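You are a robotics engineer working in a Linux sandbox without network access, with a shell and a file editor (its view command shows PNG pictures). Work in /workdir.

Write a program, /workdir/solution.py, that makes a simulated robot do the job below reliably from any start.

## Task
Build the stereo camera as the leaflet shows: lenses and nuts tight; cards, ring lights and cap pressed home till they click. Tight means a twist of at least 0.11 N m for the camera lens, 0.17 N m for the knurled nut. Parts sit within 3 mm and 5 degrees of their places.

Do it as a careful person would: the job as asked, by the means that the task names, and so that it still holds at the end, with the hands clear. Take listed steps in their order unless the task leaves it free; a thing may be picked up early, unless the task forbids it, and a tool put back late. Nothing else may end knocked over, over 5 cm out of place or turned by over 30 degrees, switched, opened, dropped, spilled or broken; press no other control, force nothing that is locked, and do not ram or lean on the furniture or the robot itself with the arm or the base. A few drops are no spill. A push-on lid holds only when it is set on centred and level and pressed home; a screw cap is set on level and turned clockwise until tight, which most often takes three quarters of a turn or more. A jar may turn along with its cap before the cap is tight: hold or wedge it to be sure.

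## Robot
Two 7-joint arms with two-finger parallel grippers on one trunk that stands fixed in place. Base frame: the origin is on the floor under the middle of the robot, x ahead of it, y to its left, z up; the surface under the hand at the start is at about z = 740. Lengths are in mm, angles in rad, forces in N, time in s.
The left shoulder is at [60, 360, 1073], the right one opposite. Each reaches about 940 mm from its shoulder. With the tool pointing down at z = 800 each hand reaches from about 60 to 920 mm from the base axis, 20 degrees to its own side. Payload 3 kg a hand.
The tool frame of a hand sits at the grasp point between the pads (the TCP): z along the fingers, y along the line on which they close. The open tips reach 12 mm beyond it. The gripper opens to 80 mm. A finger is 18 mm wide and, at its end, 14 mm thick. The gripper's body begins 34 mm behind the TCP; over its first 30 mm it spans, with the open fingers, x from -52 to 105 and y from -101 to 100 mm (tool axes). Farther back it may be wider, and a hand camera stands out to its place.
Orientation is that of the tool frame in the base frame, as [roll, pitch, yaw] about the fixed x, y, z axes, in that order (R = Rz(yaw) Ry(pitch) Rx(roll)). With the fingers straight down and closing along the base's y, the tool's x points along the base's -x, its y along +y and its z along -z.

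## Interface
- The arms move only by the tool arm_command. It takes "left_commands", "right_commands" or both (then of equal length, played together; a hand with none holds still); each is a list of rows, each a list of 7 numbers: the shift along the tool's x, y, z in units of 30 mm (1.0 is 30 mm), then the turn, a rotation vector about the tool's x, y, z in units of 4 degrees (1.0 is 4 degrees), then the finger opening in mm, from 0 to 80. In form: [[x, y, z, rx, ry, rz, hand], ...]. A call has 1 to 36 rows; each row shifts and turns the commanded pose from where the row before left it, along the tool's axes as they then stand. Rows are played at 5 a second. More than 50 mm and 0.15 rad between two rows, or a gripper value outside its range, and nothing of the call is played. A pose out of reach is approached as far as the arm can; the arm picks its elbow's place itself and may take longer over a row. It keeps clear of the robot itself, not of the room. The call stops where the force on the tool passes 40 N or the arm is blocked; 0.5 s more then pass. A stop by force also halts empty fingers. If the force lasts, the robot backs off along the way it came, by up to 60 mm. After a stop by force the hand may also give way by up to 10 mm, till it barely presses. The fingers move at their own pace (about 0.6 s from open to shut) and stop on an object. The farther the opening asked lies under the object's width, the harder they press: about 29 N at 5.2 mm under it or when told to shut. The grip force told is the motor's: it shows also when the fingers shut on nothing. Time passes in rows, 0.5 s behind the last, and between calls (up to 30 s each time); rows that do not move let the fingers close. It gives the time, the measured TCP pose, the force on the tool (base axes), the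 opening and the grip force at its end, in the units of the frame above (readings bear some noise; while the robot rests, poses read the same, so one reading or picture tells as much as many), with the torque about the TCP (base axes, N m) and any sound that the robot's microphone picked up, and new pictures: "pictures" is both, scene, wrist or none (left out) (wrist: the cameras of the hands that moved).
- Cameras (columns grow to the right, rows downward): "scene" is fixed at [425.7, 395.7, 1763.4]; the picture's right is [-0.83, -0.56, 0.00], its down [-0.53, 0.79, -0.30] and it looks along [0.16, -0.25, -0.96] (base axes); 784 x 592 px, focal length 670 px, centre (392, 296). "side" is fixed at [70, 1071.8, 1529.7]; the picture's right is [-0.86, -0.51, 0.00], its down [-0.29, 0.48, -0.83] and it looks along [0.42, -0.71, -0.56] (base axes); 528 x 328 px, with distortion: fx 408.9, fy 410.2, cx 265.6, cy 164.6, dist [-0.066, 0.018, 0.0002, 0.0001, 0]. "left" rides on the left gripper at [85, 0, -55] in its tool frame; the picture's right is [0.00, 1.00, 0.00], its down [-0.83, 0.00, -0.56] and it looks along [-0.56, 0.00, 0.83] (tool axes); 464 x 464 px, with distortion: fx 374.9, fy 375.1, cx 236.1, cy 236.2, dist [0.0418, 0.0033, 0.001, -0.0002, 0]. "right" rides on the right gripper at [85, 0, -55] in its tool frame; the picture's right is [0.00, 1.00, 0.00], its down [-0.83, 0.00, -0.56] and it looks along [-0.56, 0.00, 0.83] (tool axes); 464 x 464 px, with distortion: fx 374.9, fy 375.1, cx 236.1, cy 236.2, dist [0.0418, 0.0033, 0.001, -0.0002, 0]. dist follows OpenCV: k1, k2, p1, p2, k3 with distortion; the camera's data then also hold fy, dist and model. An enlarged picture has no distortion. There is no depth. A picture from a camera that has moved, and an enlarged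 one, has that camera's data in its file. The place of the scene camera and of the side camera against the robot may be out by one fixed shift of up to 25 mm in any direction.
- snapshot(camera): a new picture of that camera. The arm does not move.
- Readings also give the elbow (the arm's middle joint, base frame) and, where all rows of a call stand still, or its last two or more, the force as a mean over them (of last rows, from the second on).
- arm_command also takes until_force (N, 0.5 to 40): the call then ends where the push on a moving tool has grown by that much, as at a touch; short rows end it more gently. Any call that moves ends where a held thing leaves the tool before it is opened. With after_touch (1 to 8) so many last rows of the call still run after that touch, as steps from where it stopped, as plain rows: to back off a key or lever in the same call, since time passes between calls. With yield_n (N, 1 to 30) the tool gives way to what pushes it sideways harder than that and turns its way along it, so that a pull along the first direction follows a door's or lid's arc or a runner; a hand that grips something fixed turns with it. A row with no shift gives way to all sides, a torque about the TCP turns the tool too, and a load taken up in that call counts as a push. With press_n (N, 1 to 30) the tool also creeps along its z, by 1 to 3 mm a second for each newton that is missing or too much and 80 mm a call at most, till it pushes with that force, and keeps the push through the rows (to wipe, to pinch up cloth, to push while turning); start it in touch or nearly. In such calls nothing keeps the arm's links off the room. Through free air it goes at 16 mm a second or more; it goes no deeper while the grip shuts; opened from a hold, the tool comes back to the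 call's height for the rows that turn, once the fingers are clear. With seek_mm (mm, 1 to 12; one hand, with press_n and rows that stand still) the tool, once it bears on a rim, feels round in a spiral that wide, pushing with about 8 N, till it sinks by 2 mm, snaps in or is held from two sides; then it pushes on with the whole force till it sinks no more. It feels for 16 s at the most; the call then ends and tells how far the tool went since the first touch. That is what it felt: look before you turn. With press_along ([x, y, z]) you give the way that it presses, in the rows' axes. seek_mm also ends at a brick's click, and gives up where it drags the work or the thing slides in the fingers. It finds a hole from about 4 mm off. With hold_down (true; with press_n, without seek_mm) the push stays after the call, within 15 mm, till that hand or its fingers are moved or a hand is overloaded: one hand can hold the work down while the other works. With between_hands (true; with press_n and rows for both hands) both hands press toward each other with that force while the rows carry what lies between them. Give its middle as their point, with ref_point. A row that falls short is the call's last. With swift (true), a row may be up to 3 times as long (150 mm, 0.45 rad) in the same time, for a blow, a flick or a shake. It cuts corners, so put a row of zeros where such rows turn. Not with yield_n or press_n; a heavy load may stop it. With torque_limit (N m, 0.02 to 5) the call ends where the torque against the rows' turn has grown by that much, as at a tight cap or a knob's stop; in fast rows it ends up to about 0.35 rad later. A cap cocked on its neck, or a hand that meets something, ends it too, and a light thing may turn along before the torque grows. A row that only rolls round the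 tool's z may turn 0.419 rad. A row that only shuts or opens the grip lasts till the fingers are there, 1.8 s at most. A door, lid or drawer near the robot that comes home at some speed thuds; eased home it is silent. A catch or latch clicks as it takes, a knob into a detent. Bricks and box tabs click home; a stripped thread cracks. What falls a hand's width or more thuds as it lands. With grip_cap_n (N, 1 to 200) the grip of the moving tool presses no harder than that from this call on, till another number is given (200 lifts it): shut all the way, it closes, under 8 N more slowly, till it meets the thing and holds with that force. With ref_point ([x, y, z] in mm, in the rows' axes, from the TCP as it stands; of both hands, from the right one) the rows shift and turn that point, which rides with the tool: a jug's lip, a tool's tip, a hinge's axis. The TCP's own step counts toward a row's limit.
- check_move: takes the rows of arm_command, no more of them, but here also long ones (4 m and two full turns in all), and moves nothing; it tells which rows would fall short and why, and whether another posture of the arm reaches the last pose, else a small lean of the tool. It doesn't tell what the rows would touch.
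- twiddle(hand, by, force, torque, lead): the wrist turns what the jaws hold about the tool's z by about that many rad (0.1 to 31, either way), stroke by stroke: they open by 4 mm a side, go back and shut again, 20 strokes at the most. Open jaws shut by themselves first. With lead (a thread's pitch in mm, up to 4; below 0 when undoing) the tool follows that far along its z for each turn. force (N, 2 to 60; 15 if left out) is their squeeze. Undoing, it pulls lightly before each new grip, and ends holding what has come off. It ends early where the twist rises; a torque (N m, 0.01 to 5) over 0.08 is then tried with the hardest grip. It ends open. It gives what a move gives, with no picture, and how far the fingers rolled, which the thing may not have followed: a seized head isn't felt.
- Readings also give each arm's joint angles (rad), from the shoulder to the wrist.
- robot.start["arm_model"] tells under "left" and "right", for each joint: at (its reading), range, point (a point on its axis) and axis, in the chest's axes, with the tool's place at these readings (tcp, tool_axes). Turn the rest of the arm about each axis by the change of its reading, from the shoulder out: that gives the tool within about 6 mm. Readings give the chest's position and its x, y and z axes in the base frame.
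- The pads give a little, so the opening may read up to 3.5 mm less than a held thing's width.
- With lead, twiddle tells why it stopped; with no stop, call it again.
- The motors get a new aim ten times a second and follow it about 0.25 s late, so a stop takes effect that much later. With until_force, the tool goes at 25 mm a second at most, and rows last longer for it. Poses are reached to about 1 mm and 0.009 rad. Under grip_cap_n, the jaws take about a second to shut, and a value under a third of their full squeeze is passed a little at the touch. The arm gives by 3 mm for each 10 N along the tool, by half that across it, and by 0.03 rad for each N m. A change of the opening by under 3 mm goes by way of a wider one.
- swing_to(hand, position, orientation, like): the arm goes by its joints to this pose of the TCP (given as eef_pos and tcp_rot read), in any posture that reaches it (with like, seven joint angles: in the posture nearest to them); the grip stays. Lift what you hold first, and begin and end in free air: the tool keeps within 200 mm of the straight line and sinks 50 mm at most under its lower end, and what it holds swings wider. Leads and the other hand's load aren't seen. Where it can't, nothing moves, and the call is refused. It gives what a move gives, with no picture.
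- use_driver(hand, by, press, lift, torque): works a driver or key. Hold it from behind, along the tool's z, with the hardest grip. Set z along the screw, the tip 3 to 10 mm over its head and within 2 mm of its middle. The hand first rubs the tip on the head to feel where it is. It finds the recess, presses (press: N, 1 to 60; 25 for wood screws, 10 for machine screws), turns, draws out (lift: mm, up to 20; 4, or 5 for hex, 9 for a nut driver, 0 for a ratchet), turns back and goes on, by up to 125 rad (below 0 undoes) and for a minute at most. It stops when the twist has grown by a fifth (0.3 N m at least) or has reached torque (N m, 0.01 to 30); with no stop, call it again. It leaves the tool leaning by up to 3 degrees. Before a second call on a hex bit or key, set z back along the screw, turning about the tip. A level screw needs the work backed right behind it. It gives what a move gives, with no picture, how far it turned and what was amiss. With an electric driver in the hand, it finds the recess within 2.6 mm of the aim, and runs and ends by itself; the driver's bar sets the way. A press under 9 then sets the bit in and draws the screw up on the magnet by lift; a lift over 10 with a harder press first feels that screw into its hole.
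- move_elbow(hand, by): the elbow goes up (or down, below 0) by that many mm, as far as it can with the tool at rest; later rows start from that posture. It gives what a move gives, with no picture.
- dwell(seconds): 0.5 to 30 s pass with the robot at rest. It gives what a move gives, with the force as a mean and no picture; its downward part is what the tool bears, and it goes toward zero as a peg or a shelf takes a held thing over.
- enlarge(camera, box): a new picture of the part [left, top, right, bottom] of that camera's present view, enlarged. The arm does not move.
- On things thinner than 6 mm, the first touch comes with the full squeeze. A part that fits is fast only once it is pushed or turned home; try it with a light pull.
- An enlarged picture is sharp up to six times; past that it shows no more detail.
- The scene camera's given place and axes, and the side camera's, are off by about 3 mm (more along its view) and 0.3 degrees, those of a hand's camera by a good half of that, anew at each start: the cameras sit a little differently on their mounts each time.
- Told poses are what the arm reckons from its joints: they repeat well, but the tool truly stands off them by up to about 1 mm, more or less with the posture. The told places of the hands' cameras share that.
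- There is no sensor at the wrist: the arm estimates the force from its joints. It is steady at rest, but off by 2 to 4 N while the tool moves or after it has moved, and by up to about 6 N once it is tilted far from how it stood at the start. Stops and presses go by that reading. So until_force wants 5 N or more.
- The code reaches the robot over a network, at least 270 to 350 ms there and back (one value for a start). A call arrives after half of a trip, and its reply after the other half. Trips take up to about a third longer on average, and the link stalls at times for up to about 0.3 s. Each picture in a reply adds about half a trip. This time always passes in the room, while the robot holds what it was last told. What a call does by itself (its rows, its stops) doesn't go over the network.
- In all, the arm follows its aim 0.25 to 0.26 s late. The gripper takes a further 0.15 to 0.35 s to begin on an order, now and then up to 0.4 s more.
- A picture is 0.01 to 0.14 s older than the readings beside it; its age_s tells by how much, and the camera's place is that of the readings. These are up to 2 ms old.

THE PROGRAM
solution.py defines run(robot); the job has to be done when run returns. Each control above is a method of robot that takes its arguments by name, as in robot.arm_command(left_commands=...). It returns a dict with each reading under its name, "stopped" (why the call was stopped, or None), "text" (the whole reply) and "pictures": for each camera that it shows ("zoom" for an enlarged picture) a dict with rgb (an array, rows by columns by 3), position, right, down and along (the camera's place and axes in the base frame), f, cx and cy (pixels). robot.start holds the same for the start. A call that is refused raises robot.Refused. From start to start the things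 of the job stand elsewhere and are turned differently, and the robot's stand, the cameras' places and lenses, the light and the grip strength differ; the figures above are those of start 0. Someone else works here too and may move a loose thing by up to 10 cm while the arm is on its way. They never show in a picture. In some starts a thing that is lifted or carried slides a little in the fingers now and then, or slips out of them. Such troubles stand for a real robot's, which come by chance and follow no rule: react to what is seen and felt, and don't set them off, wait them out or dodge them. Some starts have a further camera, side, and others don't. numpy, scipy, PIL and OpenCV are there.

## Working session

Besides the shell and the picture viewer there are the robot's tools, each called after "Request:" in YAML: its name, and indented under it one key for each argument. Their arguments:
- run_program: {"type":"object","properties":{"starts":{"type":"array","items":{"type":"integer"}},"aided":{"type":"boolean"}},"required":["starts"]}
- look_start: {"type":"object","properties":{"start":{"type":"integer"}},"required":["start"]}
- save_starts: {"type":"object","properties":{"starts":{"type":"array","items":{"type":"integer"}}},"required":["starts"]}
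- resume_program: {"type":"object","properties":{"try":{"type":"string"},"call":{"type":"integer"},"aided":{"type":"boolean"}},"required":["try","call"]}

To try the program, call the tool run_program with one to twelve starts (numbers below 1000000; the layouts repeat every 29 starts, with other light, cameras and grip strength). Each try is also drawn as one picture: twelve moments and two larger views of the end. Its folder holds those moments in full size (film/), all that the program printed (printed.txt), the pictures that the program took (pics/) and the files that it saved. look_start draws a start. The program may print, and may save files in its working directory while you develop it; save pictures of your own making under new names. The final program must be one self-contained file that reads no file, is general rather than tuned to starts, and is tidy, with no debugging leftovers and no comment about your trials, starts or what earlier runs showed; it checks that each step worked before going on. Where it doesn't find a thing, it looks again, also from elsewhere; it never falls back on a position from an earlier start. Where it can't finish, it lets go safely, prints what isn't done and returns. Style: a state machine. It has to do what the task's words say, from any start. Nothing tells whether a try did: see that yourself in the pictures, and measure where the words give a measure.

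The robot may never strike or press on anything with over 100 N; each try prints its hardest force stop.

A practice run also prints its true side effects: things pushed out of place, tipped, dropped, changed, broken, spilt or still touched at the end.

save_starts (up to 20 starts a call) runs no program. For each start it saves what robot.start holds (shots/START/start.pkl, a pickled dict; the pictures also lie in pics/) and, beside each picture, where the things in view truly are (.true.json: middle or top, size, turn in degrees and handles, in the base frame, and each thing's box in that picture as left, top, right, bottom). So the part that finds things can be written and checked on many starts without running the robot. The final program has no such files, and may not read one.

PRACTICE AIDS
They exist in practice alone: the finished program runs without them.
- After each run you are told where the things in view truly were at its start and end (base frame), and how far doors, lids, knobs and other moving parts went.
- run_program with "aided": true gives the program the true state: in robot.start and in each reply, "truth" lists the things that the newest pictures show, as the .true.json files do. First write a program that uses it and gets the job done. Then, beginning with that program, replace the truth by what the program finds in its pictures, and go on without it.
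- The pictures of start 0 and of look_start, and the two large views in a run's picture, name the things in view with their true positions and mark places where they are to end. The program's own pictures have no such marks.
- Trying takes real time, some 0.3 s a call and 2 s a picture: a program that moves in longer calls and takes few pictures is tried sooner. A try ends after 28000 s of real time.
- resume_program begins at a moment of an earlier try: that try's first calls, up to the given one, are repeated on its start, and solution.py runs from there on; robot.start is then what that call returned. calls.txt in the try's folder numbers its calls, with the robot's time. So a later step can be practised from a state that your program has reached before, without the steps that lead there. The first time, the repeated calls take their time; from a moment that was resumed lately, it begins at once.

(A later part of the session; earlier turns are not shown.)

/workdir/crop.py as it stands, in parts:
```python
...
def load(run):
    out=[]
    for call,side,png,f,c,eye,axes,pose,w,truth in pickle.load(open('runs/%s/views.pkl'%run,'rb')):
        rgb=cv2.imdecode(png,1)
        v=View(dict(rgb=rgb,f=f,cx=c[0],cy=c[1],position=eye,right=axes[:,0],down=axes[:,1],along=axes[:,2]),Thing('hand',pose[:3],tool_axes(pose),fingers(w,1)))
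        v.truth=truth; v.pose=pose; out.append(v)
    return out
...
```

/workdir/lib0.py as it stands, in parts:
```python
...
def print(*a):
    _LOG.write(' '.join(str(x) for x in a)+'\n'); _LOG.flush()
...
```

```bash
cd /workdir && cat src/c_tumbled.py src/z_debug.py; cat build.sh brief.sh why.sh
```

```text
# ---------------------------------------------------------------------------------------------
# Telling how a part lies
# ---------------------------------------------------------------------------------------------

def spread_directions(count):
    z, a = np.linspace(-1, 1, count + 2)[1:-1], np.arange(count) * np.pi * (3 - np.sqrt(5))
    return np.c_[np.sqrt(1 - z * z) * np.cos(a), np.sqrt(1 - z * z) * np.sin(a), z]


DIRECTIONS = spread_directions(240)
ANY_ATTITUDES = Rotation.random(2500, random_state=0).as_matrix()
RESTS = np.array([turn(Z, yaw) @ face for face in Rotation.create_group('O').as_matrix()
                  for yaw in np.arange(0, 90, 1.2)])


def tipping(start, end):
    """The shortest turn that takes one direction to another."""
    axis = np.cross(start, end)
    angle = np.arctan2(np.linalg.norm(axis), start @ end)
    return turn(unit(axis) if axis.any() else unit(np.cross(start, [1, 2, 3])), np.degrees(angle))


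@lru_cache(None)
def aspects(kind):
    """A part as seen from each direction: points about its middle, their colours and their area."""
    model = standing(kind, 0, 0, z=1e4)
    size, seen = np.linalg.norm(model.bounds.half), []
    pixels = np.array(list(product(np.linspace(-1, 1, 50), repeat=2))) * size
    for direction in DIRECTIONS:
        right, down, along = tipping(Z, -direction).T
        view = View(dict(rgb=np.zeros((3, 3, 3)), position=model.middle - 6 * size * along,
                         right=right, down=down, along=along, f=6 * size, cx=0, cy=0))
        colour, depth = view.render(pixels, [model])
        hits = np.flatnonzero(colour)
        some = hits[np.linspace(0, len(hits) - 1, 160).astype(int)]
        seen.append((view.eye + view.rays(pixels[some]) * depth[some, None] - model.middle,
                     colour[some], len(hits) * (size / 24.5) ** 2 / len(some)))
    return tuple(np.array(part) for part in zip(*seen))


class Evidence:
    """What a view shows, set against what the known things would make it show."""
    STRIDE = 2

    def __init__(self, view, scene, tabletop):
        self.view = view
        tones = balanced(view.tones)[::self.STRIDE, ::self.STRIDE]
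        rows, columns = np.indices(tones.shape[:2])
        pixels = np.c_[columns.ravel(), rows.ravel()] * self.STRIDE
        colour, depth = view.render(pixels, scene)
        cells = np.rint((view.on_level(pixels, TABLE)[:, :2] - GRID[0, 0]) / CELL).astype(int)
        on_top = np.pad(tabletop, 1)[tuple((cells + 1).clip(0, np.array(tabletop.shape) + 1).T)]
        known = np.where(colour == 0, on_top, ~is_any(colour, 'hand')).reshape(rows.shape)
        unlike = np.array([self.unlike(tones, tone) for tone in TONES])
        self.gains = (unlike[colour.reshape(rows.shape), rows, columns] - unlike) * known
        self.depth = depth.reshape(rows.shape)

    @staticmethod
    def unlike(tones, tone):
        """From 0 to 1, how unlikely each pixel is to show this colour in some light or shade."""
        chroma, hue = np.diff(tones, axis=2) - CAST, np.diff(tone)
        depth = np.clip(chroma @ hue / (hue @ hue + 1e-9), 0.6, 1.0)
        light = np.maximum(np.abs(tones.mean(2) - tone.mean() + 0.05) - 0.55, 0)
        misfit = np.linalg.norm(chroma - depth[..., None] * hue, axis=2) + 0.4 * light
        leeway = 0.15 if (tone == TONES[0]).all() else 0.25 + 0.15 * np.linalg.norm(hue)
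        return np.clip(misfit / leeway, 0, 1)

    def lookup(self, points):
        """Where points fall in the picture, and whether nothing known hides them."""
        pixels, depth = self.view.project(points)
        last = np.array(self.depth.shape[::-1]) - 1
        cells = np.rint(pixels / self.STRIDE).astype(int).clip(0, last)
        rows, columns = cells[..., 1], cells[..., 0]
        return rows, columns, self.view.inside(pixels) & (depth < self.depth[rows, columns] + 3)

    def gain(self, points, colours):
        """For each point, how much better its colour explains the picture than what is known."""
        rows, columns, shows = self.lookup(points)
        return shows * self.gains[colours, rows, columns]

    def trace(self, points, kind):
        """For each point, how much it shows of any of a part's colours, above all the main ones."""
        colours, counts = np.unique(aspects(kind)[1], return_counts=True)
        gains = self.gains[colours] * np.sqrt(counts / counts.max())[:, None, None]
        rows, columns, shows = self.lookup(points)
        return shows * gains.max(0)[rows, columns]

    def support(self, kind, middles, axes):
        """The area of the picture, in square mm, that each of many poses of a part explains."""
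        points, colours, areas = aspects(kind)
        which = (np.einsum('ni,nij->nj', self.view.eye - middles, axes) @ DIRECTIONS.T).argmax(1)
        points = middles[:, None] + points[which] @ axes.transpose(0, 2, 1)
        return self.gain(points, colours[which]).sum(1) * areas[which]


def resting(thing, up, floor=TABLE):
    """The thing laid down where it is, with the direction `up` made vertical."""
    thing = thing.placed(thing.position, thing.axes)
    thing.shift(np.r_[0, 0, 0, Rotation.from_matrix(tipping(up, Z)).as_rotvec()], thing.middle)
    thing.position[2] += floor - thing.corners()[:, 2].min()
    return thing


def top_face(thing):
    """The direction in the room that would point up if the thing settled as it lies."""
    along = thing.axes[:, 2]
    sides = [unit(Z - along * along[2])] if thing.is_round else [*thing.axes.T[:2], *-thing.axes.T[:2]]
    return max([along, -along] + (sides if abs(along[2]) < 0.9 else []), key=lambda face: face[2])


def likeliest_place(kind, views, scene, tabletop, mirages):
    """Where the colours of a part show that nothing known accounts for, and how clearly."""
    ground, half = Ground(scene), np.sort(standing(kind, 0, 0).bounds.half)
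    floors, total, seen = ground.heights[ground.cells(GRID)], 0, 0
    points = np.dstack([GRID, floors + half[0]])
    for view in views:
        evidence = Evidence(view, scene, tabletop)
        total, seen = total + evidence.trace(points, kind), seen + evidence.lookup(points)[2]
    merit = cv2.GaussianBlur(np.maximum(total, 0) / np.maximum(seen, 1.5), (0, 0), half[1] / CELL / 2)
    merit *= credit(GRID, kind, mirages) * (floors < TABLE + 110)
    cell = np.unravel_index(merit.argmax(), merit.shape)
    return merit[cell], Thing(kind, np.r_[GRID[cell], floors[cell]], np.eye(3), certainty=GUESSED)


def credit(places, kind, mirages):
    """How far a sighting at each place is to be believed, after those that proved false."""
    count = sum(np.linalg.norm(places[..., :2] - mirage.middle[:2], axis=-1) < 35
                for mirage in mirages if mirage.kind == kind)
    return 0.4 ** count


def centre_of(guess, evidence, ground):
    """The place near a guess, on the table or on some thing, that most shows a part's colours."""
    half, ticks = np.sort(guess.bounds.half), np.arange(-48, 49, 4)
    offsets = np.array(list(product(ticks, ticks, np.arange(half[0], min(half[2], 45) + 12, 5))))
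    middles = offsets + [*guess.middle[:2], TABLE]
    raised = middles + np.outer(ground.heights[ground.cells(middles)] - TABLE, Z)
    middles = np.vstack([middles, raised[raised[:, 2] > middles[:, 2]]])
    ball = DIRECTIONS[::4] * half[1] * np.resize([1.0, 0.4, 0.8, 0.6], (60, 1))
    merit = sum(e.trace(middles[:, None] + ball, guess.kind).mean(1) for e in evidence)
    return middles[(merit - np.linalg.norm((middles - guess.middle)[:, :2], axis=1) / 150).argmax()]


def settle(thing, views, scene):
    """Fits a thing in all six ways, then lays it flat if that suits the views as well."""
    swing = 120 / np.linalg.norm(thing.bounds.half)
    ways = ([slide(axis, 2) for axis in np.eye(3)]
            + [swivel(axis, swing) for axis in thing.axes.T[:2 if thing.is_round else 3]])
    for _ in range(2):
        score, count = fit(views, [thing], scene, ways, False)
    lowest = thing.corners()[:, 2].min()
    is_raised = lowest > TABLE + 3
    flat = resting(thing, top_face(thing), lowest if is_raised else TABLE)
    if np.abs(flat.corners() - thing.corners()).max() < 6:
        ways = on_table(flat, 2, swing) + [slide(Z, 2)] * int(is_raised)
        flat_score, flat_count = fit(views, [flat], scene, ways, False)
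        if flat_score > score - 0.05:
            return flat, flat_score + 0.05, flat_count
    return thing, score, count


def identify(guess, views, scene, tabletop):
    """How a part lies near a guessed place, in whatever attitude. Also gives how sure that is."""
    kind, random = guess.kind, np.random.default_rng(0)
    evidence = [Evidence(view, scene, tabletop) for view in views]
    size = np.linalg.norm(guess.bounds.half)
    corners = guess.to_own(guess.corners()) - guess.bounds.centre

    def support(middles, axes):
        sunk = np.maximum(TABLE - 1 - middles[:, 2] - (axes[:, 2] @ corners.T).min(1), 0)
        return sum(e.support(kind, middles, axes) for e in evidence) - 8 * size * sunk

    def improve(middle, axes, millimetres, degrees):
        for scale in 0.8 ** np.arange(11):
            steps = random.normal(size=(70, 6)) * scale * np.repeat([millimetres, degrees], 3)
            turns = Rotation.from_rotvec(steps[:, 3:], degrees=True)
            best = np.argsort(support(middle + steps[:, :3], turns.as_matrix() @ axes))[-7:]
            middle, axes = middle + steps[best, :3].mean(0), turns[best].mean().as_matrix() @ axes
        return support(middle[None], axes[None])[0], middle, axes

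    attitudes = np.concatenate([RESTS, ANY_ATTITUDES])
    middles = centre_of(guess, evidence, Ground(scene)) + random.normal(0, 2.5, (len(attitudes), 3))
    middles[:len(RESTS):2, 2] = TABLE - (RESTS[::2, 2] @ corners.T).min(1)
    merit, tries = support(middles, attitudes), []
    for _ in range(10):
        best = merit.argmax()
        tries.append(improve(middles[best], attitudes[best], size / 6, 400 / size ** 0.9))
        change = attitudes[best].T @ attitudes
        twist = wrap(np.degrees(np.arctan2(change[:, 1, 0], change[:, 0, 0])), SYMMETRY.get(kind, 1))
        merit[(change[:, 2, 2] > 0.8) & (np.abs(twist) < 30)] = -np.inf
    tries.sort(key=lambda item: -item[0])
    most, middle, axes = tries[0]
    found = []
    for _, middle, axes in tries[:3] + [improve(middle, axes @ turn(Y, 180), size / 12, 4)]:
        if kind == 'filter' and axes[2, 2] < 0:     # it is the same either way up
            axes = axes @ turn(Y, 180)
        thing, score, count = settle(guess.placed(middle - axes @ guess.bounds.centre, axes), views, scene)
        area = support(thing.middle[None], thing.axes[None])[0]
        found.append(((score - 0.3) * count * np.clip(area / max(most, 1), 0, 1), score, area, thing))
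    _, score, area, thing = max(found, key=lambda item: item[0])
    return score * np.clip(area / (20 * len(views) * aspects(kind)[2].min()), 0, 1), thing


# ===== development hooks =====
import pickle, time, traceback
LOG = open('log.txt', 'w')
CALLS = [0]
TRUTH = {}
NAME = {'camera base': 'base', 'camera cube': 'cube', 'pattern projector': 'projector', 'camera hood': 'hood', 'lens filter': 'filter', 'image card': 'green card', 'power card': 'blue card', 'camera lens': 'lens', 'knurled nut': 'nut', 'ring light': 'ring light', 'projector cap': 'cap'}
VIEWS = []
def log(*a):
    LOG.write(' '.join(str(np.round(x, 2).tolist()) if isinstance(x, (np.ndarray, float, np.floating)) else str(x) for x in a) + '\n'); LOG.flush()
class Spy:
    def __init__(s, r): s.r = r; s.start = r.start; s.Refused = r.Refused; s.last = r.start
    def __getattr__(s, name):
        def call(**k):
            out = getattr(s.r, name)(**k); CALLS[0] += 1
            if 't' in out: s.last = out
            if out.get('truth'): TRUTH['now'] = out['truth']
            if name == 'arm_command':
                h = 'left' if 'left_commands' in k else 'right'
                log('   .', CALLS[0], out['t'], h[0], len(k[h + '_commands']), {a[:5]: b for a, b in k.items() if 'comm' not in a and a not in ('swift', 'press_along')} or '', out[h + '_eef_pos'], 'F', out[h + '_wrist_force'], 'Tz', out[h + '_wrist_torque'][2], 'w', out[h + '_grip_width'], out[h + '_grip_force'], 'q', np.round(out[h + '_joint angles'], 1).tolist(),
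                    [l[:150].replace('the force on the tool changed by as much as was asked', 'force') for l in out['text'].split('\n') if l and not l.startswith(('left_', 'right_', 'chest', 't:', 'left joints', 'right joints'))] or '')
            if name == 'swing_to': log('   swing', CALLS[0], out['t'], k['hand'], out[k['hand'] + '_eef_pos'], out[k['hand'] + '_joint angles'], out['stopped'])
            if name == 'twiddle': log('   . twiddle', CALLS[0], out['t'], out['fingers rolled'], out['strokes'], out['stopped'], out[k['hand'] + '_eef_pos'])
            if name == 'check_move' and 'would fall short' in out['text']: log('   check', out['text'][:400])
            return out
        return call
def truth_near(thing):
    c = [t for t in TRUTH.get('now', []) if NAME.get(t['name']) == thing.kind]
    if not c: return ''
    t = min(c, key=lambda t: np.linalg.norm(np.array(t['centre']) - thing.middle))
    return 'truth %s yaw %s tilt %s foot %s' % (t['centre'], t['yaw'], t['tilt'], t['foot_top_z'][0])
_fit = fit
def fit(views, group, scene, ways, search=True, focus=None):
    p, a = group[0].position.copy(), group[0].axes.copy()
    r = _fit(views, group, scene, ways, search, focus)
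    import sys
    who = sys._getframe(1).f_code.co_name
    if who not in ('confirm', 'calibrate', 'settle'):
        g = group[0]
        log('      fit', who, g.kind, len(group), 'score %.2f n %d' % r, 'moved', g.position - p, Rotation.from_matrix(g.axes @ a.T).as_rotvec(degrees=True), 'at', g.position, round(g.yaw, 1), truth_near(g))
    return r
_identify, _likeliest = identify, likeliest_place
def identify(guess, *a):
    sure, t = _identify(guess, *a); log('   identify', t.kind, 'sure %.2f' % sure, t.middle, 'lean', round(t.lean), 'guess', guess.middle, truth_near(t)); return sure, t
def likeliest_place(kind, views, *a):
    merit, t = _likeliest(kind, views, *a); log('   likeliest', kind, len(views), 'merit %.2f' % merit, t.middle, truth_near(t)); return merit, t
_look = Arm.look
def look(s):
    v = _look(s); VIEWS.append((CALLS[0], s.side, v.rgb, v.focal, v.centre, v.eye.copy(), v.axes.copy(), s.measured, float(s.reading('grip_width')), TRUTH.get('now')))
    log('   look', len(VIEWS) - 1, s.measured)
    return v
Arm.look = look
def wrap_state(name):
    f = getattr(Builder, name)
    def g(s):
        log('==', name, s.robot.last['t'], len(s.mounted))
        t0 = time.process_time()
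        try: r = f(s)
        except Exception as e:
            if 'no way' in str(e): s.setbacks += 4
            log('!!', name, type(e).__name__, e, '' if isinstance(e, Setback) else traceback.format_exc()); raise
        if name == 'choose' and s.move and r.__name__ in ('sight', 'approach'):
            m = s.move; log('   plan', m.arm.side, m.part.kind, 'resume' if m.is_resumed else 'step' if m.is_step else 'tumble' if m.is_tumble else 'relocate', m.width, m.pick, '->', m.place, 'cost', m.cost, 'cpu', time.process_time() - t0)
        if name == 'survey': log('   found', [(t.kind[:5] + '?!!'[t.certainty] * (t.certainty != 1), *t.position[:2].round().astype(int).tolist(), round(t.yaw)) for t in s.scene if t not in s.mounted], 'missing', s.missing)
        if name == 'calibrate': log('   mounts', *[np.r_[a.mount[:3], np.degrees(a.mount[3:])] for a in s.arms])
        if s.stale: log('   STALE')
        return r
    g.__name__ = name
    setattr(Builder, name, g)
for n in STATES_TO_LOG: wrap_state(n)
def run(robot):
    b = Builder(Spy(robot))
    try: b.run()
    finally:
        log('end', b.robot.last['t'], len(b.mounted))
        pickle.dump([(v[0], v[1], cv2.imencode('.png', v[2])[1]) + v[3:] for v in VIEWS], open('views.pkl', 'wb'))
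#!/bin/bash
# build.sh [debug] [extra file]
cd /workdir
cat src/[a-y]_*.py > solution.py
if [ "$1" = debug ]; then
  echo "STATES_TO_LOG = [n for n in 'survey calibrate choose examine sight approach grasp carry set_down put_down fasten start_thread spin ratchet tighten push_home inspect tick_off recover finish'.split() if hasattr(Builder, n)]" >> solution.py
  cat src/z_debug.py >> solution.py
  [ -n "$2" ] && cat $2 >> solution.py
fi
python -m py_compile solution.py && wc -l solution.py
#!/bin/bash
# brief.sh run from_time to_time [width]
awk -v a=$2 -v b=$3 '/^== /{t=$3} t>=a && t<=b' runs/$1/log.txt | sed -E 's/ q \[[^]]*\]//; s/; the commanded pose.*//; s/ \((left|right) hand\)//; s/, /,/g; s/^ +/ /' | cut -c1-${4:-200}
#!/bin/bash
# why.sh run [before] [n]: context before the first n setbacks
grep -m${3:-1} -B${2:-8} "^!!" runs/$1/log.txt | cut -c1-${4:-230}
```

```bash
cd /workdir && grep -v best_fit runs/024_start8/log.txt | awk '/^== /{t=$3} t>=60 && t<=230' | sed -E 's/ q \[[^]]*\]//; s/; the commanded pose.*//; s/ \((left|right) hand\)//; s/, /,/g; s/^ +/ /' | cut -c1-190 | head -110
```

```text
== set_down 62.7 0
 . 36 65.3 l 3  [616.9,-106.0,827.7] F [0.4,0.1,0.3] Tz 0.01 w 9.9 9.8 
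 . 37 66.7 l 1  [616.8,-105.5,827.0] F [0.5,1.0,1.2] Tz 0.07 w 9.7 26.8 
 . 38 68.4 l 4 {'until': 9} [617.4,-105.4,808.2] F [-0.4,1.0,0.4] Tz 0.08 w 9.7 26.8 
 . 39 70.7 l 12 {'until': 6} [616.7,-105.2,801.9] F [1.1,0.8,2.3] Tz -0.04 w 9.7 27.3 ["stopped in row 7: force
 . 40 72.5 l 8 {'until': 12} [616.7,-105.3,801.9] F [0.3,0.3,1.6] Tz -0.06 w 9.7 27.4 ["stopped in row 5: force
 . 41 90.0 l 3 {'press': 9,'seek_': 3} [619.7,-105.9,801.8] F [-1.4,4.4,7.7] Tz -0.26 w 9.7 27.7 ['the left tool went since the first touch: [2.8,-0.5,-0.2]']
!! set_down Setback the green card does not go in 
== recover 90.0 0
== carry 90.0 0
 . 42 92.5 l 8  [616.4,-105.7,868.8] F [-0.3,0.2,0.3] Tz -0.19 w 9.7 27.1 
 . 43 93.8 l 2  [616.4,-105.6,871.3] F [0.6,0.6,0.7] Tz -0.15 w 9.7 26.6 
 look 14 [616.4,-105.6,871.3,-5.09,-10.08,-0.09]
 fit locate_assembly base 1 score 0.80 n 515 moved [-0.19,0.04,0.28] [0.0,0.0,-0.05] at [621.99,-144.63,740.28] -95.9 truth [621.0,-144.0,752.0] yaw -96.0 tilt 0 foot 740.0
== set_down 93.8 0
 . 45 96.6 l 3  [626.4,-107.0,827.9] F [-0.5,0.4,0.1] Tz -0.06 w 9.7 26.7 
 . 46 97.7 l 1  [626.5,-107.1,826.7] F [0.4,0.6,0.4] Tz -0.04 w 9.7 26.9 
 . 47 99.3 l 4 {'until': 9} [626.6,-106.9,808.7] F [-0.2,-0.1,0.8] Tz -0.28 w 9.7 26.8 
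 . 48 101.7 l 12 {'until': 6} [626.9,-106.8,802.0] F [0.0,2.4,1.7] Tz -0.27 w 9.7 27.4 ["stopped in row 7: force
 . 49 103.7 l 8 {'until': 12} [627.1,-106.9,802.0] F [-0.9,1.5,2.2] Tz -0.26 w 9.7 26.8 ["stopped in row 5: force
 . 50 121.1 l 3 {'press': 9,'seek_': 3} [626.6,-105.9,801.4] F [-3.3,-2.6,10.3] Tz -0.12 w 9.7 27.0 ['the left tool went since the first touch: [-0.4,0.8,-0.4]']
!! set_down Setback the green card does not go in 
== recover 121.1 0
== carry 121.1 0
 . 51 123.6 l 8  [619.4,-103.3,867.2] F [0.3,0.3,0.5] Tz 0.0 w 9.7 27.6 
 . 52 124.9 l 2  [617.9,-104.2,873.0] F [1.0,0.8,-0.1] Tz -0.09 w 9.7 26.6 
 look 15 [617.9,-104.2,873.0,-4.31,-9.57,0.49]
 fit locate_assembly base 1 score 0.81 n 523 moved [-0.17,0.02,0.24] [0.0,0.0,-0.04] at [627.69,-143.64,740.24] -97.0 truth [627.0,-143.0,752.0] yaw -97.0 tilt 0 foot 740.0
== set_down 124.9 0
 . 54 127.6 l 3  [633.5,-105.0,826.9] F [-1.0,0.1,0.8] Tz -0.26 w 9.7 26.9 
 . 55 128.6 l 1  [633.5,-104.9,826.7] F [-1.0,0.2,1.0] Tz -0.24 w 9.7 27.1 
 . 56 130.3 l 4 {'until': 9} [633.9,-104.5,808.4] F [-0.1,1.2,0.8] Tz 0.12 w 9.7 26.4 
 . 57 132.8 l 12 {'until': 6} [633.8,-105.4,801.6] F [-0.5,0.7,1.6] Tz 0.0 w 9.7 26.6 ["stopped in row 8: force
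 . 58 134.6 l 8 {'until': 12} [633.8,-105.5,801.6] F [0.0,0.4,1.8] Tz 0.02 w 9.7 27.2 ["stopped in row 5: force
 . 59 152.1 l 3 {'press': 9,'seek_': 3} [636.3,-106.3,799.9] F [-0.7,3.8,8.3] Tz -0.29 w 9.7 27.1 ['the left tool went since the first touch: [2.4,-0.3,-1.5]']
== fasten 152.1 0
 . 60 154.6 l 9 {'until': 18} [636.7,-106.5,798.8] F [1.0,1.9,2.3] Tz -0.12 w 9.7 27.0 ["stopped in row 8: force
== push_home 154.6 0
 . 61 157.9 l 8  [637.2,-108.7,837.0] F [0.2,0.3,0.2] Tz -0.11 w 0.0 20.7 
 . 62 162.6 l 19 {'until': 30} [642.4,-108.6,815.0] F [5.9,2.4,23.7] Tz -0.14 w 0.0 21.2 ['heard: snap']
== inspect 162.6 0
 . 63 165.3 l 9  [616.9,-105.2,852.4] F [0.0,-0.7,-0.4] Tz -0.09 w 0.0 21.3 
 look 16 [616.9,-105.2,852.4,-4.6,-10.31,0.09]
 fit locate_assembly base 1 score 0.82 n 454 moved [-0.11,0.02,0.1] [0.0,0.0,-0.07] at [633.8,-144.53,740.1] -98.8 truth [633.0,-143.0,752.0] yaw -99.0 tilt 0 foot 740.0
 fit inspect green card 1 score 0.85 n 95 moved [0.03,0.32,-0.83] [0.0,0.0,0.0] at [639.54,-107.14,751.26] -98.8 truth [636.0,-106.0,777.0] yaw -98.0 tilt 6 foot 751.0
== tick_off 165.3 0
== choose 165.3 1
 plan left blue card step 9.7 [723.49,319.67,785.38,0.92,-10.0,0.0] -> [628.08,-181.59,792.48,-8.77,-10.0,0.0] cost 1.05 cpu 0.05
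== approach 165.3 1
 . 65 168.9 l 8  [723.0,320.5,846.1] F [0.1,0.1,0.3] Tz 0.05 w 23.0 0.1 
 look 17 [723.0,320.5,846.1,0.77,-9.91,-0.02]
 fit approach blue card 1 score 0.99 n 116 moved [2.31,-0.19,0.0] [0.0,0.0,-1.11] at [725.79,319.48,745.0] 89.8 truth [725.0,320.0,769.0] yaw -90.0 tilt 0 foot 745.0
== grasp 168.9 1
 . 68 171.4 l 3  [725.5,319.8,814.2] F [-0.3,-0.3,1.2] Tz -0.08 w 23.0 0.1 
 . 69 173.5 l 6 {'until': 10} [725.7,320.0,785.4] F [0.0,0.6,0.7] Tz 0.0 w 23.0 0.0 
 . 70 175.1 l 2 {'grip_': 200} [725.8,320.0,785.6] F [0.5,1.6,1.0] Tz -0.06 w 9.9 9.9 
== carry 175.1 1
 . 71 180.7 l 23  [628.0,-181.9,871.6] F [0.3,0.7,-0.6] Tz -0.03 w 9.9 10.7 
 look 18 [628.0,-181.9,871.6,-8.76,-10.43,0.2]
 fit locate_assembly base 2 score 0.73 n 543 moved [-0.02,0.0,0.02] [0.0,0.0,0.01] at [633.78,-144.38,740.02] -98.7 truth [633.0,-143.0,752.0] yaw -99.0 tilt 0 foot 740.0
== set_down 180.7 1
 . 73 183.4 l 3  [628.0,-181.7,826.5] F [0.5,0.5,1.5] Tz 0.03 w 9.9 10.6 
 . 74 184.9 l 1  [628.0,-181.5,826.3] F [-0.1,1.0,0.9] Tz -0.01 w 9.7 26.8 
 . 75 186.5 l 4 {'until': 9} [628.5,-181.0,808.1] F [1.1,0.3,0.6] Tz -0.06 w 9.7 26.6 
 . 76 189.2 l 12 {'until': 6} [628.0,-181.4,797.9] F [1.4,-0.1,-1.5] Tz -0.04 w 9.7 27.1 ["stopped in row 9: force
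== fasten 189.2 1
 . 77 191.7 l 8 {'until': 18} [628.0,-181.9,792.7] F [-4.7,6.2,11.9] Tz 0.08 w 9.7 26.8 ['heard: snap']
== inspect 191.7 1
 . 78 195.0 l 9  [628.1,-181.2,853.6] F [0.0,0.5,-0.6] Tz -0.07 w 17.7 0.1 
 look 19 [628.1,-181.2,853.6,-8.76,-10.03,-0.43]
 fit locate_assembly base 2 score 0.72 n 484 moved [-0.12,0.01,0.18] [0.0,0.0,0.01] at [634.0,-144.48,740.18] -98.7 truth [633.0,-143.0,752.0] yaw -99.0 tilt 0 foot 740.0
 fit inspect blue card 1 score 0.89 n 91 moved [-0.12,-0.81,-0.32] [0.0,0.0,0.0] at [628.2,-182.35,751.86] -98.7 truth [628.0,-181.0,776.0] yaw -99.0 tilt 0 foot 752.0
== tick_off 195.0 1
== choose 195.0 2
 plan left projector step 33.8 [536.19,282.49,777.0,-140.47,0.0,0.0] -> [634.0,-144.48,789.18,-98.71,0.0,0.0] cost 0.6 cpu 0.06
== approach 195.0 2
 . 80 199.4 l 12  [534.7,282.0,843.6] F [0.2,0.0,0.0] Tz -0.08 w 46.5 0.1 
 look 20 [534.7,282.0,843.6,-140.41,-0.23,-0.09]
 fit approach projector 1 score 0.73 n 203 moved [1.49,-2.15,0.0] [0.0,0.0,-1.31] at [537.68,280.34,740.0] 38.2 truth [538.0,282.0,771.0] yaw 38.0 tilt 0 foot 740.0
== grasp 199.4 2
 . 83 201.7 l 2  [536.6,279.8,821.3] F [0.1,0.5,0.4] Tz -0.01 w 46.5 0.0 
 . 84 204.4 l 9 {'until': 10} [537.1,279.8,775.8] F [-0.3,0.0,1.3] Tz 0.0 w 46.5 0.0 
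 . 85 206.1 l 2 {'grip_': 200} [537.1,279.8,775.9] F [0.2,-0.6,0.7] Tz -0.04 w 33.8 10.8 
== carry 206.1 2
 . 86 211.0 l 20  [634.6,-144.5,868.0] F [-0.8,0.1,-0.8] Tz -0.11 w 33.8 10.8 
 look 21 [634.6,-144.5,868.0,-98.81,-0.11,0.03]
 fit locate_assembly base 3 score 0.65 n 433 moved [0.03,0.16,0.5] [0.0,0.0,-0.01] at [633.44,-144.04,740.5] -98.6 truth [633.0,-143.0,752.0] yaw -99.0 tilt 0 foot 740.0
== set_down 211.0 2
 . 88 213.8 l 3  [633.9,-145.3,824.0] F [0.2,0.5,-0.4] Tz -0.16 w 33.8 11.0 
 . 89 215.3 l 1  [634.0,-145.0,822.9] F [0.0,0.6,0.0] Tz -0.1 w 33.8 26.7 
 . 90 216.9 l 4 {'until': 9} [634.5,-145.2,804.7] F [-0.2,0.7,-0.4] Tz -0.04 w 33.8 26.7 
 . 91 220.1 l 12 {'until': 6} [633.2,-145.4,788.0] F [-0.2,0.0,1.9] Tz 0.04 w 33.8 26.8 ["stopped in row 12: force
== fasten 220.1 2
== inspect 220.1 2
 . 92 223.2 l 9  [634.0,-143.7,849.4] F [0.0,1.1,-0.3] Tz -0.09 w 41.8 0.1 
 look 22 [634.0,-143.7,849.4,-98.81,-0.11,0.03]
 fit locate_assembly base 3 score 0.70 n 530 moved [0.03,0.14,0.34] [0.0,0.0,-0.0] at [633.41,-144.27,740.34] -98.7 truth [633.0,-143.0,752.0] yaw -99.0 tilt 0 foot 740.0
 fit inspect projector 1 score 0.92 n 150 moved [-0.29,0.04,0.44] [0.0,0.0,0.0] at [633.13,-144.22,752.78] -98.7 truth [633.0,-143.0,783.0] yaw 81.0 tilt 0 foot 752.0
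== tick_off 223.2 2
== choose 223.2 3
 plan left cube step 29.7 [622.47,346.72,765.0,-20.56,0.0,0.0] -> [644.76,-70.13,777.34,-98.7,0.0,0.0] cost 0.14 cpu 0.08
== approach 223.2 3
 . 94 227.2 l 9  [623.0,348.1,842.9] F [0.7,-0.1,0.2] Tz -0.24 w 42.9 0.0 
 look 23 [623.0,348.1,842.9,-20.6,-0.29,-0.03]
 fit approach cube 1 score 0.92 n 295 moved [2.43,0.56,0.0] [0.0,0.0,0.31] at [624.9,347.28,740.0] 69.8 truth [624.0,348.0,759.0] yaw -110.0 tilt 0 foot 740.0
== grasp 227.2 3
 . 97 229.7 l 3  [626.5,347.6,797.1] F [-0.8,-0.6,0.8] Tz 0.21 w 42.9 0.0 
 . 98 232.0 l 7 {'until': 10} [625.6,347.8,764.2] F [0.1,0.0,-0.7] Tz 0.16 w 42.9 0.1 
 . 99 233.6 l 2 {'grip_': 200} [625.6,347.9,764.3] F [-0.2,0.3,-0.1] Tz 0.17 w 29.8 11.0 
```

```bash
cd /workdir && ./brief.sh 024_start8 45 95 230 | head -60; grep -E "green card" runs/024_start8/log.txt | tail -5 | cut -c1-250; ls runs/024_start8; cat runs/024_start8/printed.txt | tail -30
```

```text
== choose 46.9 0
 plan left green card step 9.7 [723.19,259.62,785.38,-0.92,-10.0,0.0] -> [617.44,-105.47,792.38,-4.53,-10.0,0.0] cost 1.07 cpu 0.12
== approach 46.9 0
 . 28 51.4 l 9  [723.8,259.2,845.8] F [-0.3,-0.4,-0.1] Tz -0.1 w 23.2 0.1 
 look 12 [723.8,259.2,845.8,-0.93,-10.2,-0.2]
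 fit approach green card 1 score 1.00 n 116 moved [2.51,-0.27,0.0] [0.0,0.0,0.57] at [725.7,259.35,745.0] 89.7 truth [725.0,260.0,769.0] yaw -90.0 tilt 0 foot 745.0
== grasp 51.4 0
 . 31 54.1 l 3  [726.7,258.8,812.6] F [-0.1,1.1,0.5] Tz 0.12 w 23.2 0.1 
 . 32 56.2 l 6 {'until': 10} [726.1,259.2,785.7] F [1.3,1.0,0.9] Tz -0.04 w 23.2 0.2 
 . 33 57.9 l 2 {'grip_': 200} [726.1,259.2,785.8] F [1.6,0.5,0.3] Tz -0.09 w 9.9 9.9 
== carry 57.9 0
 . 34 62.7 l 19  [617.3,-106.0,873.2] F [1.1,0.5,-0.5] Tz -0.14 w 9.9 10.1 
 look 13 [617.3,-106.0,873.2,-4.66,-10.31,-0.26]
 fit best_fit green card 1 score 1.00 n 61 moved [0.39,-0.33,0.16] [-0.0,-0.01,0.03] at [617.9,-106.54,832.56] 85.4 truth [616.0,-105.0,857.0] yaw -95.0 tilt 0 foot 833.0
 fit best_fit green card 1 score 0.98 n 61 moved [0.75,-0.36,0.15] [-0.02,-0.27,0.04] at [618.26,-106.56,832.55] 85.4 truth [616.0,-105.0,857.0] yaw -95.0 tilt 0 foot 833.0
 fit best_fit green card 1 score 1.00 n 61 moved [0.95,-0.38,5.97] [-0.06,-0.81,0.04] at [618.45,-106.58,832.37] 85.4 truth [616.0,-105.0,857.0] yaw -95.0 tilt 0 foot 833.0
 fit best_fit green card 1 score 0.98 n 59 moved [2.94,-0.55,5.1] [-0.21,-2.74,0.05] at [620.45,-106.75,831.5] 85.4 truth [616.0,-105.0,857.0] yaw -95.0 tilt 0 foot 833.0
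 fit best_fit green card 1 score 0.49 n 76 moved [-0.15,-0.34,-1.17] [0.02,0.24,0.06] at [617.35,-106.55,816.23] 85.4 truth [616.0,-105.0,857.0] yaw -95.0 tilt 0 foot 833.0
 fit best_fit green card 1 score 0.47 n 78 moved [-1.59,-0.21,-0.68] [-0.05,-0.62,0.05] at [615.92,-106.41,816.72] 85.4 truth [616.0,-105.0,857.0] yaw -95.0 tilt 0 foot 833.0
 fit best_fit green card 1 score 0.48 n 86 moved [0.18,-0.39,2.48] [0.03,0.34,0.06] at [617.68,-106.59,810.88] 85.4 truth [616.0,-105.0,857.0] yaw -95.0 tilt 0 foot 833.0
 fit best_fit green card 1 score 0.48 n 86 moved [0.88,-0.45,1.46] [0.07,0.91,0.06] at [618.39,-106.65,809.86] 85.4 truth [616.0,-105.0,857.0] yaw -95.0 tilt 0 foot 833.0
 fit best_fit base 1 score 0.85 n 506 moved [0.14,-0.14,0.0] [0.0,0.0,-0.05] at [614.62,-142.99,740.0] -94.6 truth [614.0,-142.0,752.0] yaw -94.0 tilt 0 foot 740.0
 fit best_fit base 1 score 0.85 n 506 moved [0.14,-0.14,0.0] [0.0,0.0,-0.05] at [614.62,-142.99,740.0] -94.6 truth [614.0,-142.0,752.0] yaw -94.0 tilt 0 foot 740.0
 fit locate_assembly base 1 score 0.86 n 506 moved [-0.05,0.0,0.08] [0.0,0.0,-0.01] at [614.57,-142.99,740.08] -94.6 truth [614.0,-142.0,752.0] yaw -94.0 tilt 0 foot 740.0
== set_down 62.7 0
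 . 36 65.3 l 3  [616.9,-106.0,827.7] F [0.4,0.1,0.3] Tz 0.01 w 9.9 9.8 
 . 37 66.7 l 1  [616.8,-105.5,827.0] F [0.5,1.0,1.2] Tz 0.07 w 9.7 26.8 
 . 38 68.4 l 4 {'until': 9} [617.4,-105.4,808.2] F [-0.4,1.0,0.4] Tz 0.08 w 9.7 26.8 
 . 39 70.7 l 12 {'until': 6} [616.7,-105.2,801.9] F [1.1,0.8,2.3] Tz -0.04 w 9.7 27.3 ["stopped in row 7: force
 . 40 72.5 l 8 {'until': 12} [616.7,-105.3,801.9] F [0.3,0.3,1.6] Tz -0.06 w 9.7 27.4 ["stopped in row 5: force
 . 41 90.0 l 3 {'press': 9,'seek_': 3} [619.7,-105.9,801.8] F [-1.4,4.4,7.7] Tz -0.26 w 9.7 27.7 ['the left tool went since the first touch: [2.8,-0.5,-0.2]']
!! set_down Setback the green card does not go in 
== recover 90.0 0
== carry 90.0 0
 . 42 92.5 l 8  [616.4,-105.7,868.8] F [-0.3,0.2,0.3] Tz -0.19 w 9.7 27.1 
 . 43 93.8 l 2  [616.4,-105.6,871.3] F [0.6,0.6,0.7] Tz -0.15 w 9.7 26.6 
 look 14 [616.4,-105.6,871.3,-5.09,-10.08,-0.09]
 fit best_fit green card 1 score 0.56 n 59 moved [-0.19,-0.41,-0.13] [0.0,0.01,0.08] at [616.66,-106.41,830.53] 85.0 truth [616.0,-105.0,851.0] yaw -95.0 tilt 18 foot 822.0
 fit best_fit green card 1 score 0.66 n 56 moved [-1.57,-0.29,-0.43] [0.02,0.27,0.07] at [615.28,-106.3,830.22] 85.0 truth [616.0,-105.0,851.0] yaw -95.0 tilt 18 foot 822.0
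 fit best_fit green card 1 score 0.67 n 58 moved [0.79,-0.5,3.69] [-0.14,-1.8,0.07] at [617.63,-106.51,828.34] 85.0 truth [616.0,-105.0,851.0] yaw -95.0 tilt 18 foot 822.0
 fit best_fit green card 1 score 0.78 n 58 moved [2.83,-0.68,3.35] [-0.45,-5.61,0.07] at [619.67,-106.68,828.0] 85.0 truth [616.0,-105.0,851.0] yaw -95.0 tilt 18 foot 822.0
 fit best_fit green card 1 score 0.54 n 72 moved [0.17,-0.47,0.57] [-0.01,-0.13,0.07] at [617.01,-106.47,816.22] 85.0 truth [616.0,-105.0,851.0] yaw -95.0 tilt 18 foot 822.0
 fit best_fit green card 1 score 0.55 n 72 moved [0.96,-0.53,0.07] [-0.06,-0.73,0.07] at [617.8,-106.54,815.72] 85.0 truth [616.0,-105.0,851.0] yaw -95.0 tilt 18 foot 822.0
 fit best_fit green card 1 score 0.34 n 88 moved [-0.13,-0.42,0.96] [0.04,0.47,0.07] at [616.71,-106.43,807.62] 85.0 truth [616.0,-105.0,851.0] yaw -95.0 tilt 18 foot 822.0
 fit best_fit green card 1 score 0.45 n 78 moved [5.56,-0.92,2.89] [-0.02,-0.22,0.08] at [622.41,-106.93,809.55] 85.0 truth [616.0,-105.0,851.0] yaw -95.0 tilt 18 foot 822.0
 fit best_fit base 1 score 0.79 n 515 moved [7.61,-1.68,0.0] [0.0,0.0,-1.29] at [622.18,-144.67,740.0] -95.9 truth [621.0,-144.0,752.0] yaw -96.0 tilt 0 foot 740.0
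 fit best_fit base 1 score 0.80 n 515 moved [7.59,-1.68,0.0] [0.0,0.0,-1.33] at [622.17,-144.67,740.0] -95.9 truth [621.0,-144.0,752.0] yaw -96.0 tilt 0 foot 740.0
 fit locate_assembly base 1 score 0.80 n 515 moved [-0.19,0.04,0.28] [0.0,0.0,-0.05] at [621.99,-144.63,740.28] -95.9 truth [621.0,-144.0,752.0] yaw -96.0 tilt 0 foot 740.0
== set_down 93.8 0
 . 45 96.6 l 3  [626.4,-107.0,827.9] F [-0.5,0.4,0.1] Tz -0.06 w 9.7 26.7 
 . 46 97.7 l 1  [626.5,-107.1,826.7] F [0.4,0.6,0.4] Tz -0.04 w 9.7 26.9 
 . 47 99.3 l 4 {'until': 9} [626.6,-106.9,808.7] F [-0.2,-0.1,0.8] Tz -0.28 w 9.7 26.8 
 . 48 101.7 l 12 {'until': 6} [626.9,-106.8,802.0] F [0.0,2.4,1.7] Tz -0.27 w 9.7 27.4 ["stopped in row 7: force
 . 49 103.7 l 8 {'until': 12} [627.1,-106.9,802.0] F [-0.9,1.5,2.2] Tz -0.26 w 9.7 26.8 ["stopped in row 5: force
 . 50 121.1 l 3 {'press': 9,'seek_': 3} [626.6,-105.9,801.4] F [-3.3,-2.6,10.3] Tz -0.12 w 9.7 27.0 ['the left tool went since the first touch: [-0.4,0.8,-0.4]']
!! set_down Setback the green card does not go in 
      fit best_fit green card 1 score 0.49 n 70 moved [0.57, -0.15, 3.09] [0.01, 0.14, 0.02] at [617.02, -104.62, 820.02] 85.8 truth [616.0, -104.0, 853.0] yaw -94.0 tilt 15 foot 825.0
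      fit best_fit green card 1 score 0.60 n 70 moved [3.7, -0.4, 1.46] [-0.07, -0.93, 0.02] at [620.14, -104.87, 818.38] 85.8 truth [616.0, -104.0, 853.0] yaw -94.0 tilt 15 foot 825.0
      fit best_fit green card 1 score 0.35 n 91 moved [-0.16, 0.04, 0.08] [0.03, 0.38, -0.0] at [616.29, -104.44, 808.01] 85.8 truth [616.0, -104.0, 853.0] yaw -94.0 tilt 15 foot 825.0
      fit best_fit green card 1 score 0.37 n 78 moved [7.95, -0.72, 4.08] [-0.0, 0.02, 0.01] at [624.4, -105.2, 812.0] 85.8 truth [616.0, -104.0, 853.0] yaw -94.0 tilt 15 foot 825.0
      fit inspect green card 1 score 0.85 n 95 moved [0.03, 0.32, -0.83] [0.0, 0.0, 0.0] at [639.54, -107.14, 751.26] -98.8 truth [636.0, -106.0, 777.0] yaw -98.0 tilt 6 foot 751.0
calls.txt
film
film.png
log.txt
pics
printed.txt
solution.py
views.pkl
Setback: the green card does not go in
Setback: the green card does not go in
Setback: the ring light has left the fingers
```

```bash
cd /workdir && cat > fin.py <<'EOF'
import pickle,sys,glob
for run in sorted(glob.glob('runs/%s_start*'%sys.argv[1])):
    V=pickle.load(open(run+'/views.pkl','rb'))
    last={}
    for v in V:
        for t in (v[-1] or []):
            last[(t['name'],t.get('id',0), round(t['centre'][0]/40),round(t['centre'][1]/40))]=t
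    out=[(t['name'][:9],t['centre'][2],t['tilt']) for t in (V[-1][-1] or []) if t['tilt']>0 and 'leaflet' not in t['name']]
    print(run,out)
    cards=[(k,t['name'],t['centre'],t['tilt']) for k,v in enumerate(V) for t in (v[-1] or []) if 'card' in t['name'] and 'holder' not in t['name'] and 770<t['centre'][2]<780 and t['tilt']>0]
    print('   ',cards[-3:])
EOF
python fin.py 024
```

```text
runs/024_start10 []
    []
runs/024_start13 []
    [(38, 'image card', [578.0, 72.0, 776.0], 1), (39, 'image card', [578.0, 72.0, 776.0], 1), (40, 'image card', [578.0, 72.0, 776.0], 1)]
runs/024_start14 []
    [(20, 'image card', [586.0, 132.0, 776.0], 1), (21, 'image card', [586.0, 132.0, 776.0], 1), (22, 'image card', [586.0, 132.0, 776.0], 1)]
runs/024_start15 []
    []
runs/024_start16 []
    []
runs/024_start17 [('camera ho', 767.0, 90)]
    []
runs/024_start18 []
    []
runs/024_start19 []
    []
runs/024_start5 []
    []
runs/024_start7 []
    []
runs/024_start8 [('image car', 777.0, 5)]
    [(75, 'image card', [638.0, -105.0, 777.0], 5), (76, 'image card', [638.0, -105.0, 777.0], 5), (77, 'image card', [638.0, -106.0, 777.0], 5)]
runs/024_start9 []
    [(59, 'power card', [728.0, 65.0, 776.0], 1), (60, 'image card', [726.0, 141.0, 776.0], 1), (60, 'power card', [728.0, 65.0, 776.0], 1)]
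```

```bash
cd /workdir && cat sd2.py; python sd2.py 024 | tail -30; for r in 019 024; do for d in runs/${r}_start*; do awk -v d=$d '/^   plan/{k=$3" "$4} /seek_|: 3}/{ if ($0 ~ /press/) {print d, k, substr($0, index($0,"went"), 60); getline; print "      ->", substr($0,1,80)}}' $d/log.txt; done; done
```

```text
import re, glob, collections
c = collections.defaultdict(collections.Counter)
for f in sorted(glob.glob('runs/%s*/log.txt' % __import__('sys').argv[1])):
    L = open(f).read().split('\n')
    for i, l in enumerate(L):
        if l.startswith('   plan'): plan = re.search(r'plan \w+ (.*?) (step|relocate|tumble|resume)', l).groups()
        if l.startswith('== set_down') and plan[1] == 'step':
            j = i + 1
            while L[j].startswith('   .'): j += 1
            c[plan[0]][j - i - 1] += 1
for k, v in c.items(): print(k, dict(v))
green card {4: 9, 5: 2, 6: 3}
blue card {4: 12}
projector {4: 8, 6: 3, 5: 1}
cube {4: 18, 6: 4, 5: 2}
lens {4: 24, 6: 1}
hood {4: 11}
nut {4: 19, 5: 1, 6: 2}
filter {4: 14, 5: 4, 6: 4}
ring light {6: 3, 4: 15, 5: 4}
cap {4: 6, 5: 3, 6: 2}
runs/019_start0 filter step went since the first touch: [-2.7, -1.0, -4.4]']
      -> == fasten 1240.7 11
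runs/019_start12 projector step went since the first touch: [0.2, -1.1, -9.8]', 'stopped in 
      -> == fasten 131.5 2
runs/019_start12 cube step went since the first touch: [-0.3, -1.3, -9.8]', 'stopped in
      -> == fasten 214.9 4
runs/019_start15 cube step went since the first touch: [-1.0, 7.5, -8.9]', 'stopped in 
      -> !! set_down Setback the cube does not go in 
runs/019_start15 nut step went since the first touch: [-3.7, -2.8, -0.3]']
      -> == fasten 855.9 9
runs/019_start15 filter step went since the first touch: [-4.6, 0.0, -4.4]']
      -> == fasten 1417.2 10
runs/019_start2 filter step went since the first touch: [-2.6, -1.5, -5.2]', 'stopped in
      -> == fasten 937.3 11
runs/019_start4 filter step went since the first touch: [-1.0, -1.7, -5.0]', 'stopped in
      -> == fasten 774.6 10
runs/019_start6 nut step went since the first touch: [-4.2, -1.8, -2.3]']
      -> == fasten 718.2 9
runs/019_start6 filter step went since the first touch: [-1.8, -2.3, -3.4]']
      -> == fasten 1013.1 10
runs/019_start6 filter step went since the first touch: [-0.3, 1.0, -5.6]']
      -> == fasten 1063.0 11
runs/019_start8 cube step went since the first touch: [-0.2, 1.2, -9.8]', 'stopped in 
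      -> == fasten 234.3 4
runs/019_start8 filter step went since the first touch: [1.0, -1.5, -5.0]', 'stopped in 
      -> == fasten 850.4 10
runs/019_start8 ring light went since the first touch: [0.6, 1.0, -3.6]', 'heard: snap'
      -> == fasten 928.2 13
runs/019_start8 cap step went since the first touch: [0.9, 1.4, -5.6]', 'heard: snap'
      -> == fasten 959.6 14
runs/019_start9 green card went since the first touch: [0.3, 0.6, -2.3]']
      -> !! set_down Setback the green card does not go in 
runs/019_start9 cube step went since the first touch: [-1.7, -1.9, -9.9]', 'stopped in
      -> == fasten 384.5 3
runs/019_start9 filter step went since the first touch: [-1.6, 0.8, -4.9]']
      -> == fasten 1108.6 10
runs/019_start9 filter step went since the first touch: [-3.3, -1.0, -4.9]']
      -> == fasten 1153.8 11
runs/019_start9 ring light went since the first touch: [0.1, -1.0, -0.7]', 'heard: snap
      -> == fasten 1216.1 13
runs/024_start10 ring light went since the first touch: [-0.4, 0.8, -4.7]', 'heard: snap
      -> == fasten 891.4 12
runs/024_start14 projector step went since the first touch: [-0.2, -0.2, -9.0]', 'stopped in
      -> == fasten 130.1 2
runs/024_start14 cube step went since the first touch: [0.6, -1.7, 0.0]']
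      -> == fasten 174.8 3
runs/024_start14 lens step    . 119 239.5 r 33 {'press': 3} [589.9, 95.6, 822.4] F [-1.
      -> !! set_down Setback the lens does not go in 
runs/024_start16 filter step went since the first touch: [0.1, 0.5, -3.1]', 'stopped in r
      -> == fasten 882.7 10
runs/024_start16 filter step went since the first touch: [-0.8, 0.3, -5.1]', 'stopped in 
      -> == fasten 914.7 11
runs/024_start17 projector step went since the first touch: [0.1, -2.6, 0.0]']
      -> == fasten 179.7 2
runs/024_start17 cube step went since the first touch: [0.0, 0.2, -8.9]', 'stopped in r
      -> == fasten 211.1 3
runs/024_start18 nut step    . 310 804.5 r 33 {'press': 3} [597.8, -168.5, 781.3] F [-
      -> == fasten 804.5 9
runs/024_start19 filter step went since the first touch: [-5.7, -1.7, -4.8]']
      -> == fasten 902.0 10
runs/024_start5 filter step went since the first touch: [-3.3, 1.8, -3.6]']
      -> == fasten 943.0 10
runs/024_start7 cap step went since the first touch: [-3.2, -1.3, -4.5]', 'stopped in
      -> == fasten 1252.8 14
runs/024_start8 green card went since the first touch: [2.8, -0.5, -0.2]']
      -> !! set_down Setback the green card does not go in 
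runs/024_start8 green card went since the first touch: [-0.4, 0.8, -0.4]']
      -> !! set_down Setback the green card does not go in 
runs/024_start8 green card went since the first touch: [2.4, -0.3, -1.5]']
      -> == fasten 152.1 0
runs/024_start8 cube step went since the first touch: [-0.3, -0.2, -9.0]', 'stopped in
      -> == fasten 252.3 3
runs/024_start8 ring light went since the first touch: [-1.1, -1.0, -4.9]', 'heard: sna
      -> == fasten 1131.8 13
runs/024_start8 cap step went since the first touch: [-0.5, 0.3, -0.8]', 'heard: snap
      -> == fasten 1165.0 14
runs/024_start9 projector step went since the first touch: [-0.1, -0.3, -8.9]', 'stopped in
      -> == fasten 253.7 2
runs/024_start9 cube step went since the first touch: [-0.7, -0.1, -8.9]', 'stopped in
      -> == fasten 283.4 3
runs/024_start9 nut step    . 320 862.7 r 33 {'press': 3} [730.3, -36.5, 780.0] F [0.
      -> == fasten 862.7 9
runs/024_start9 ring light went since the first touch: [-1.0, 0.5, -4.8]', 'heard: snap
      -> == fasten 1170.9 13
```

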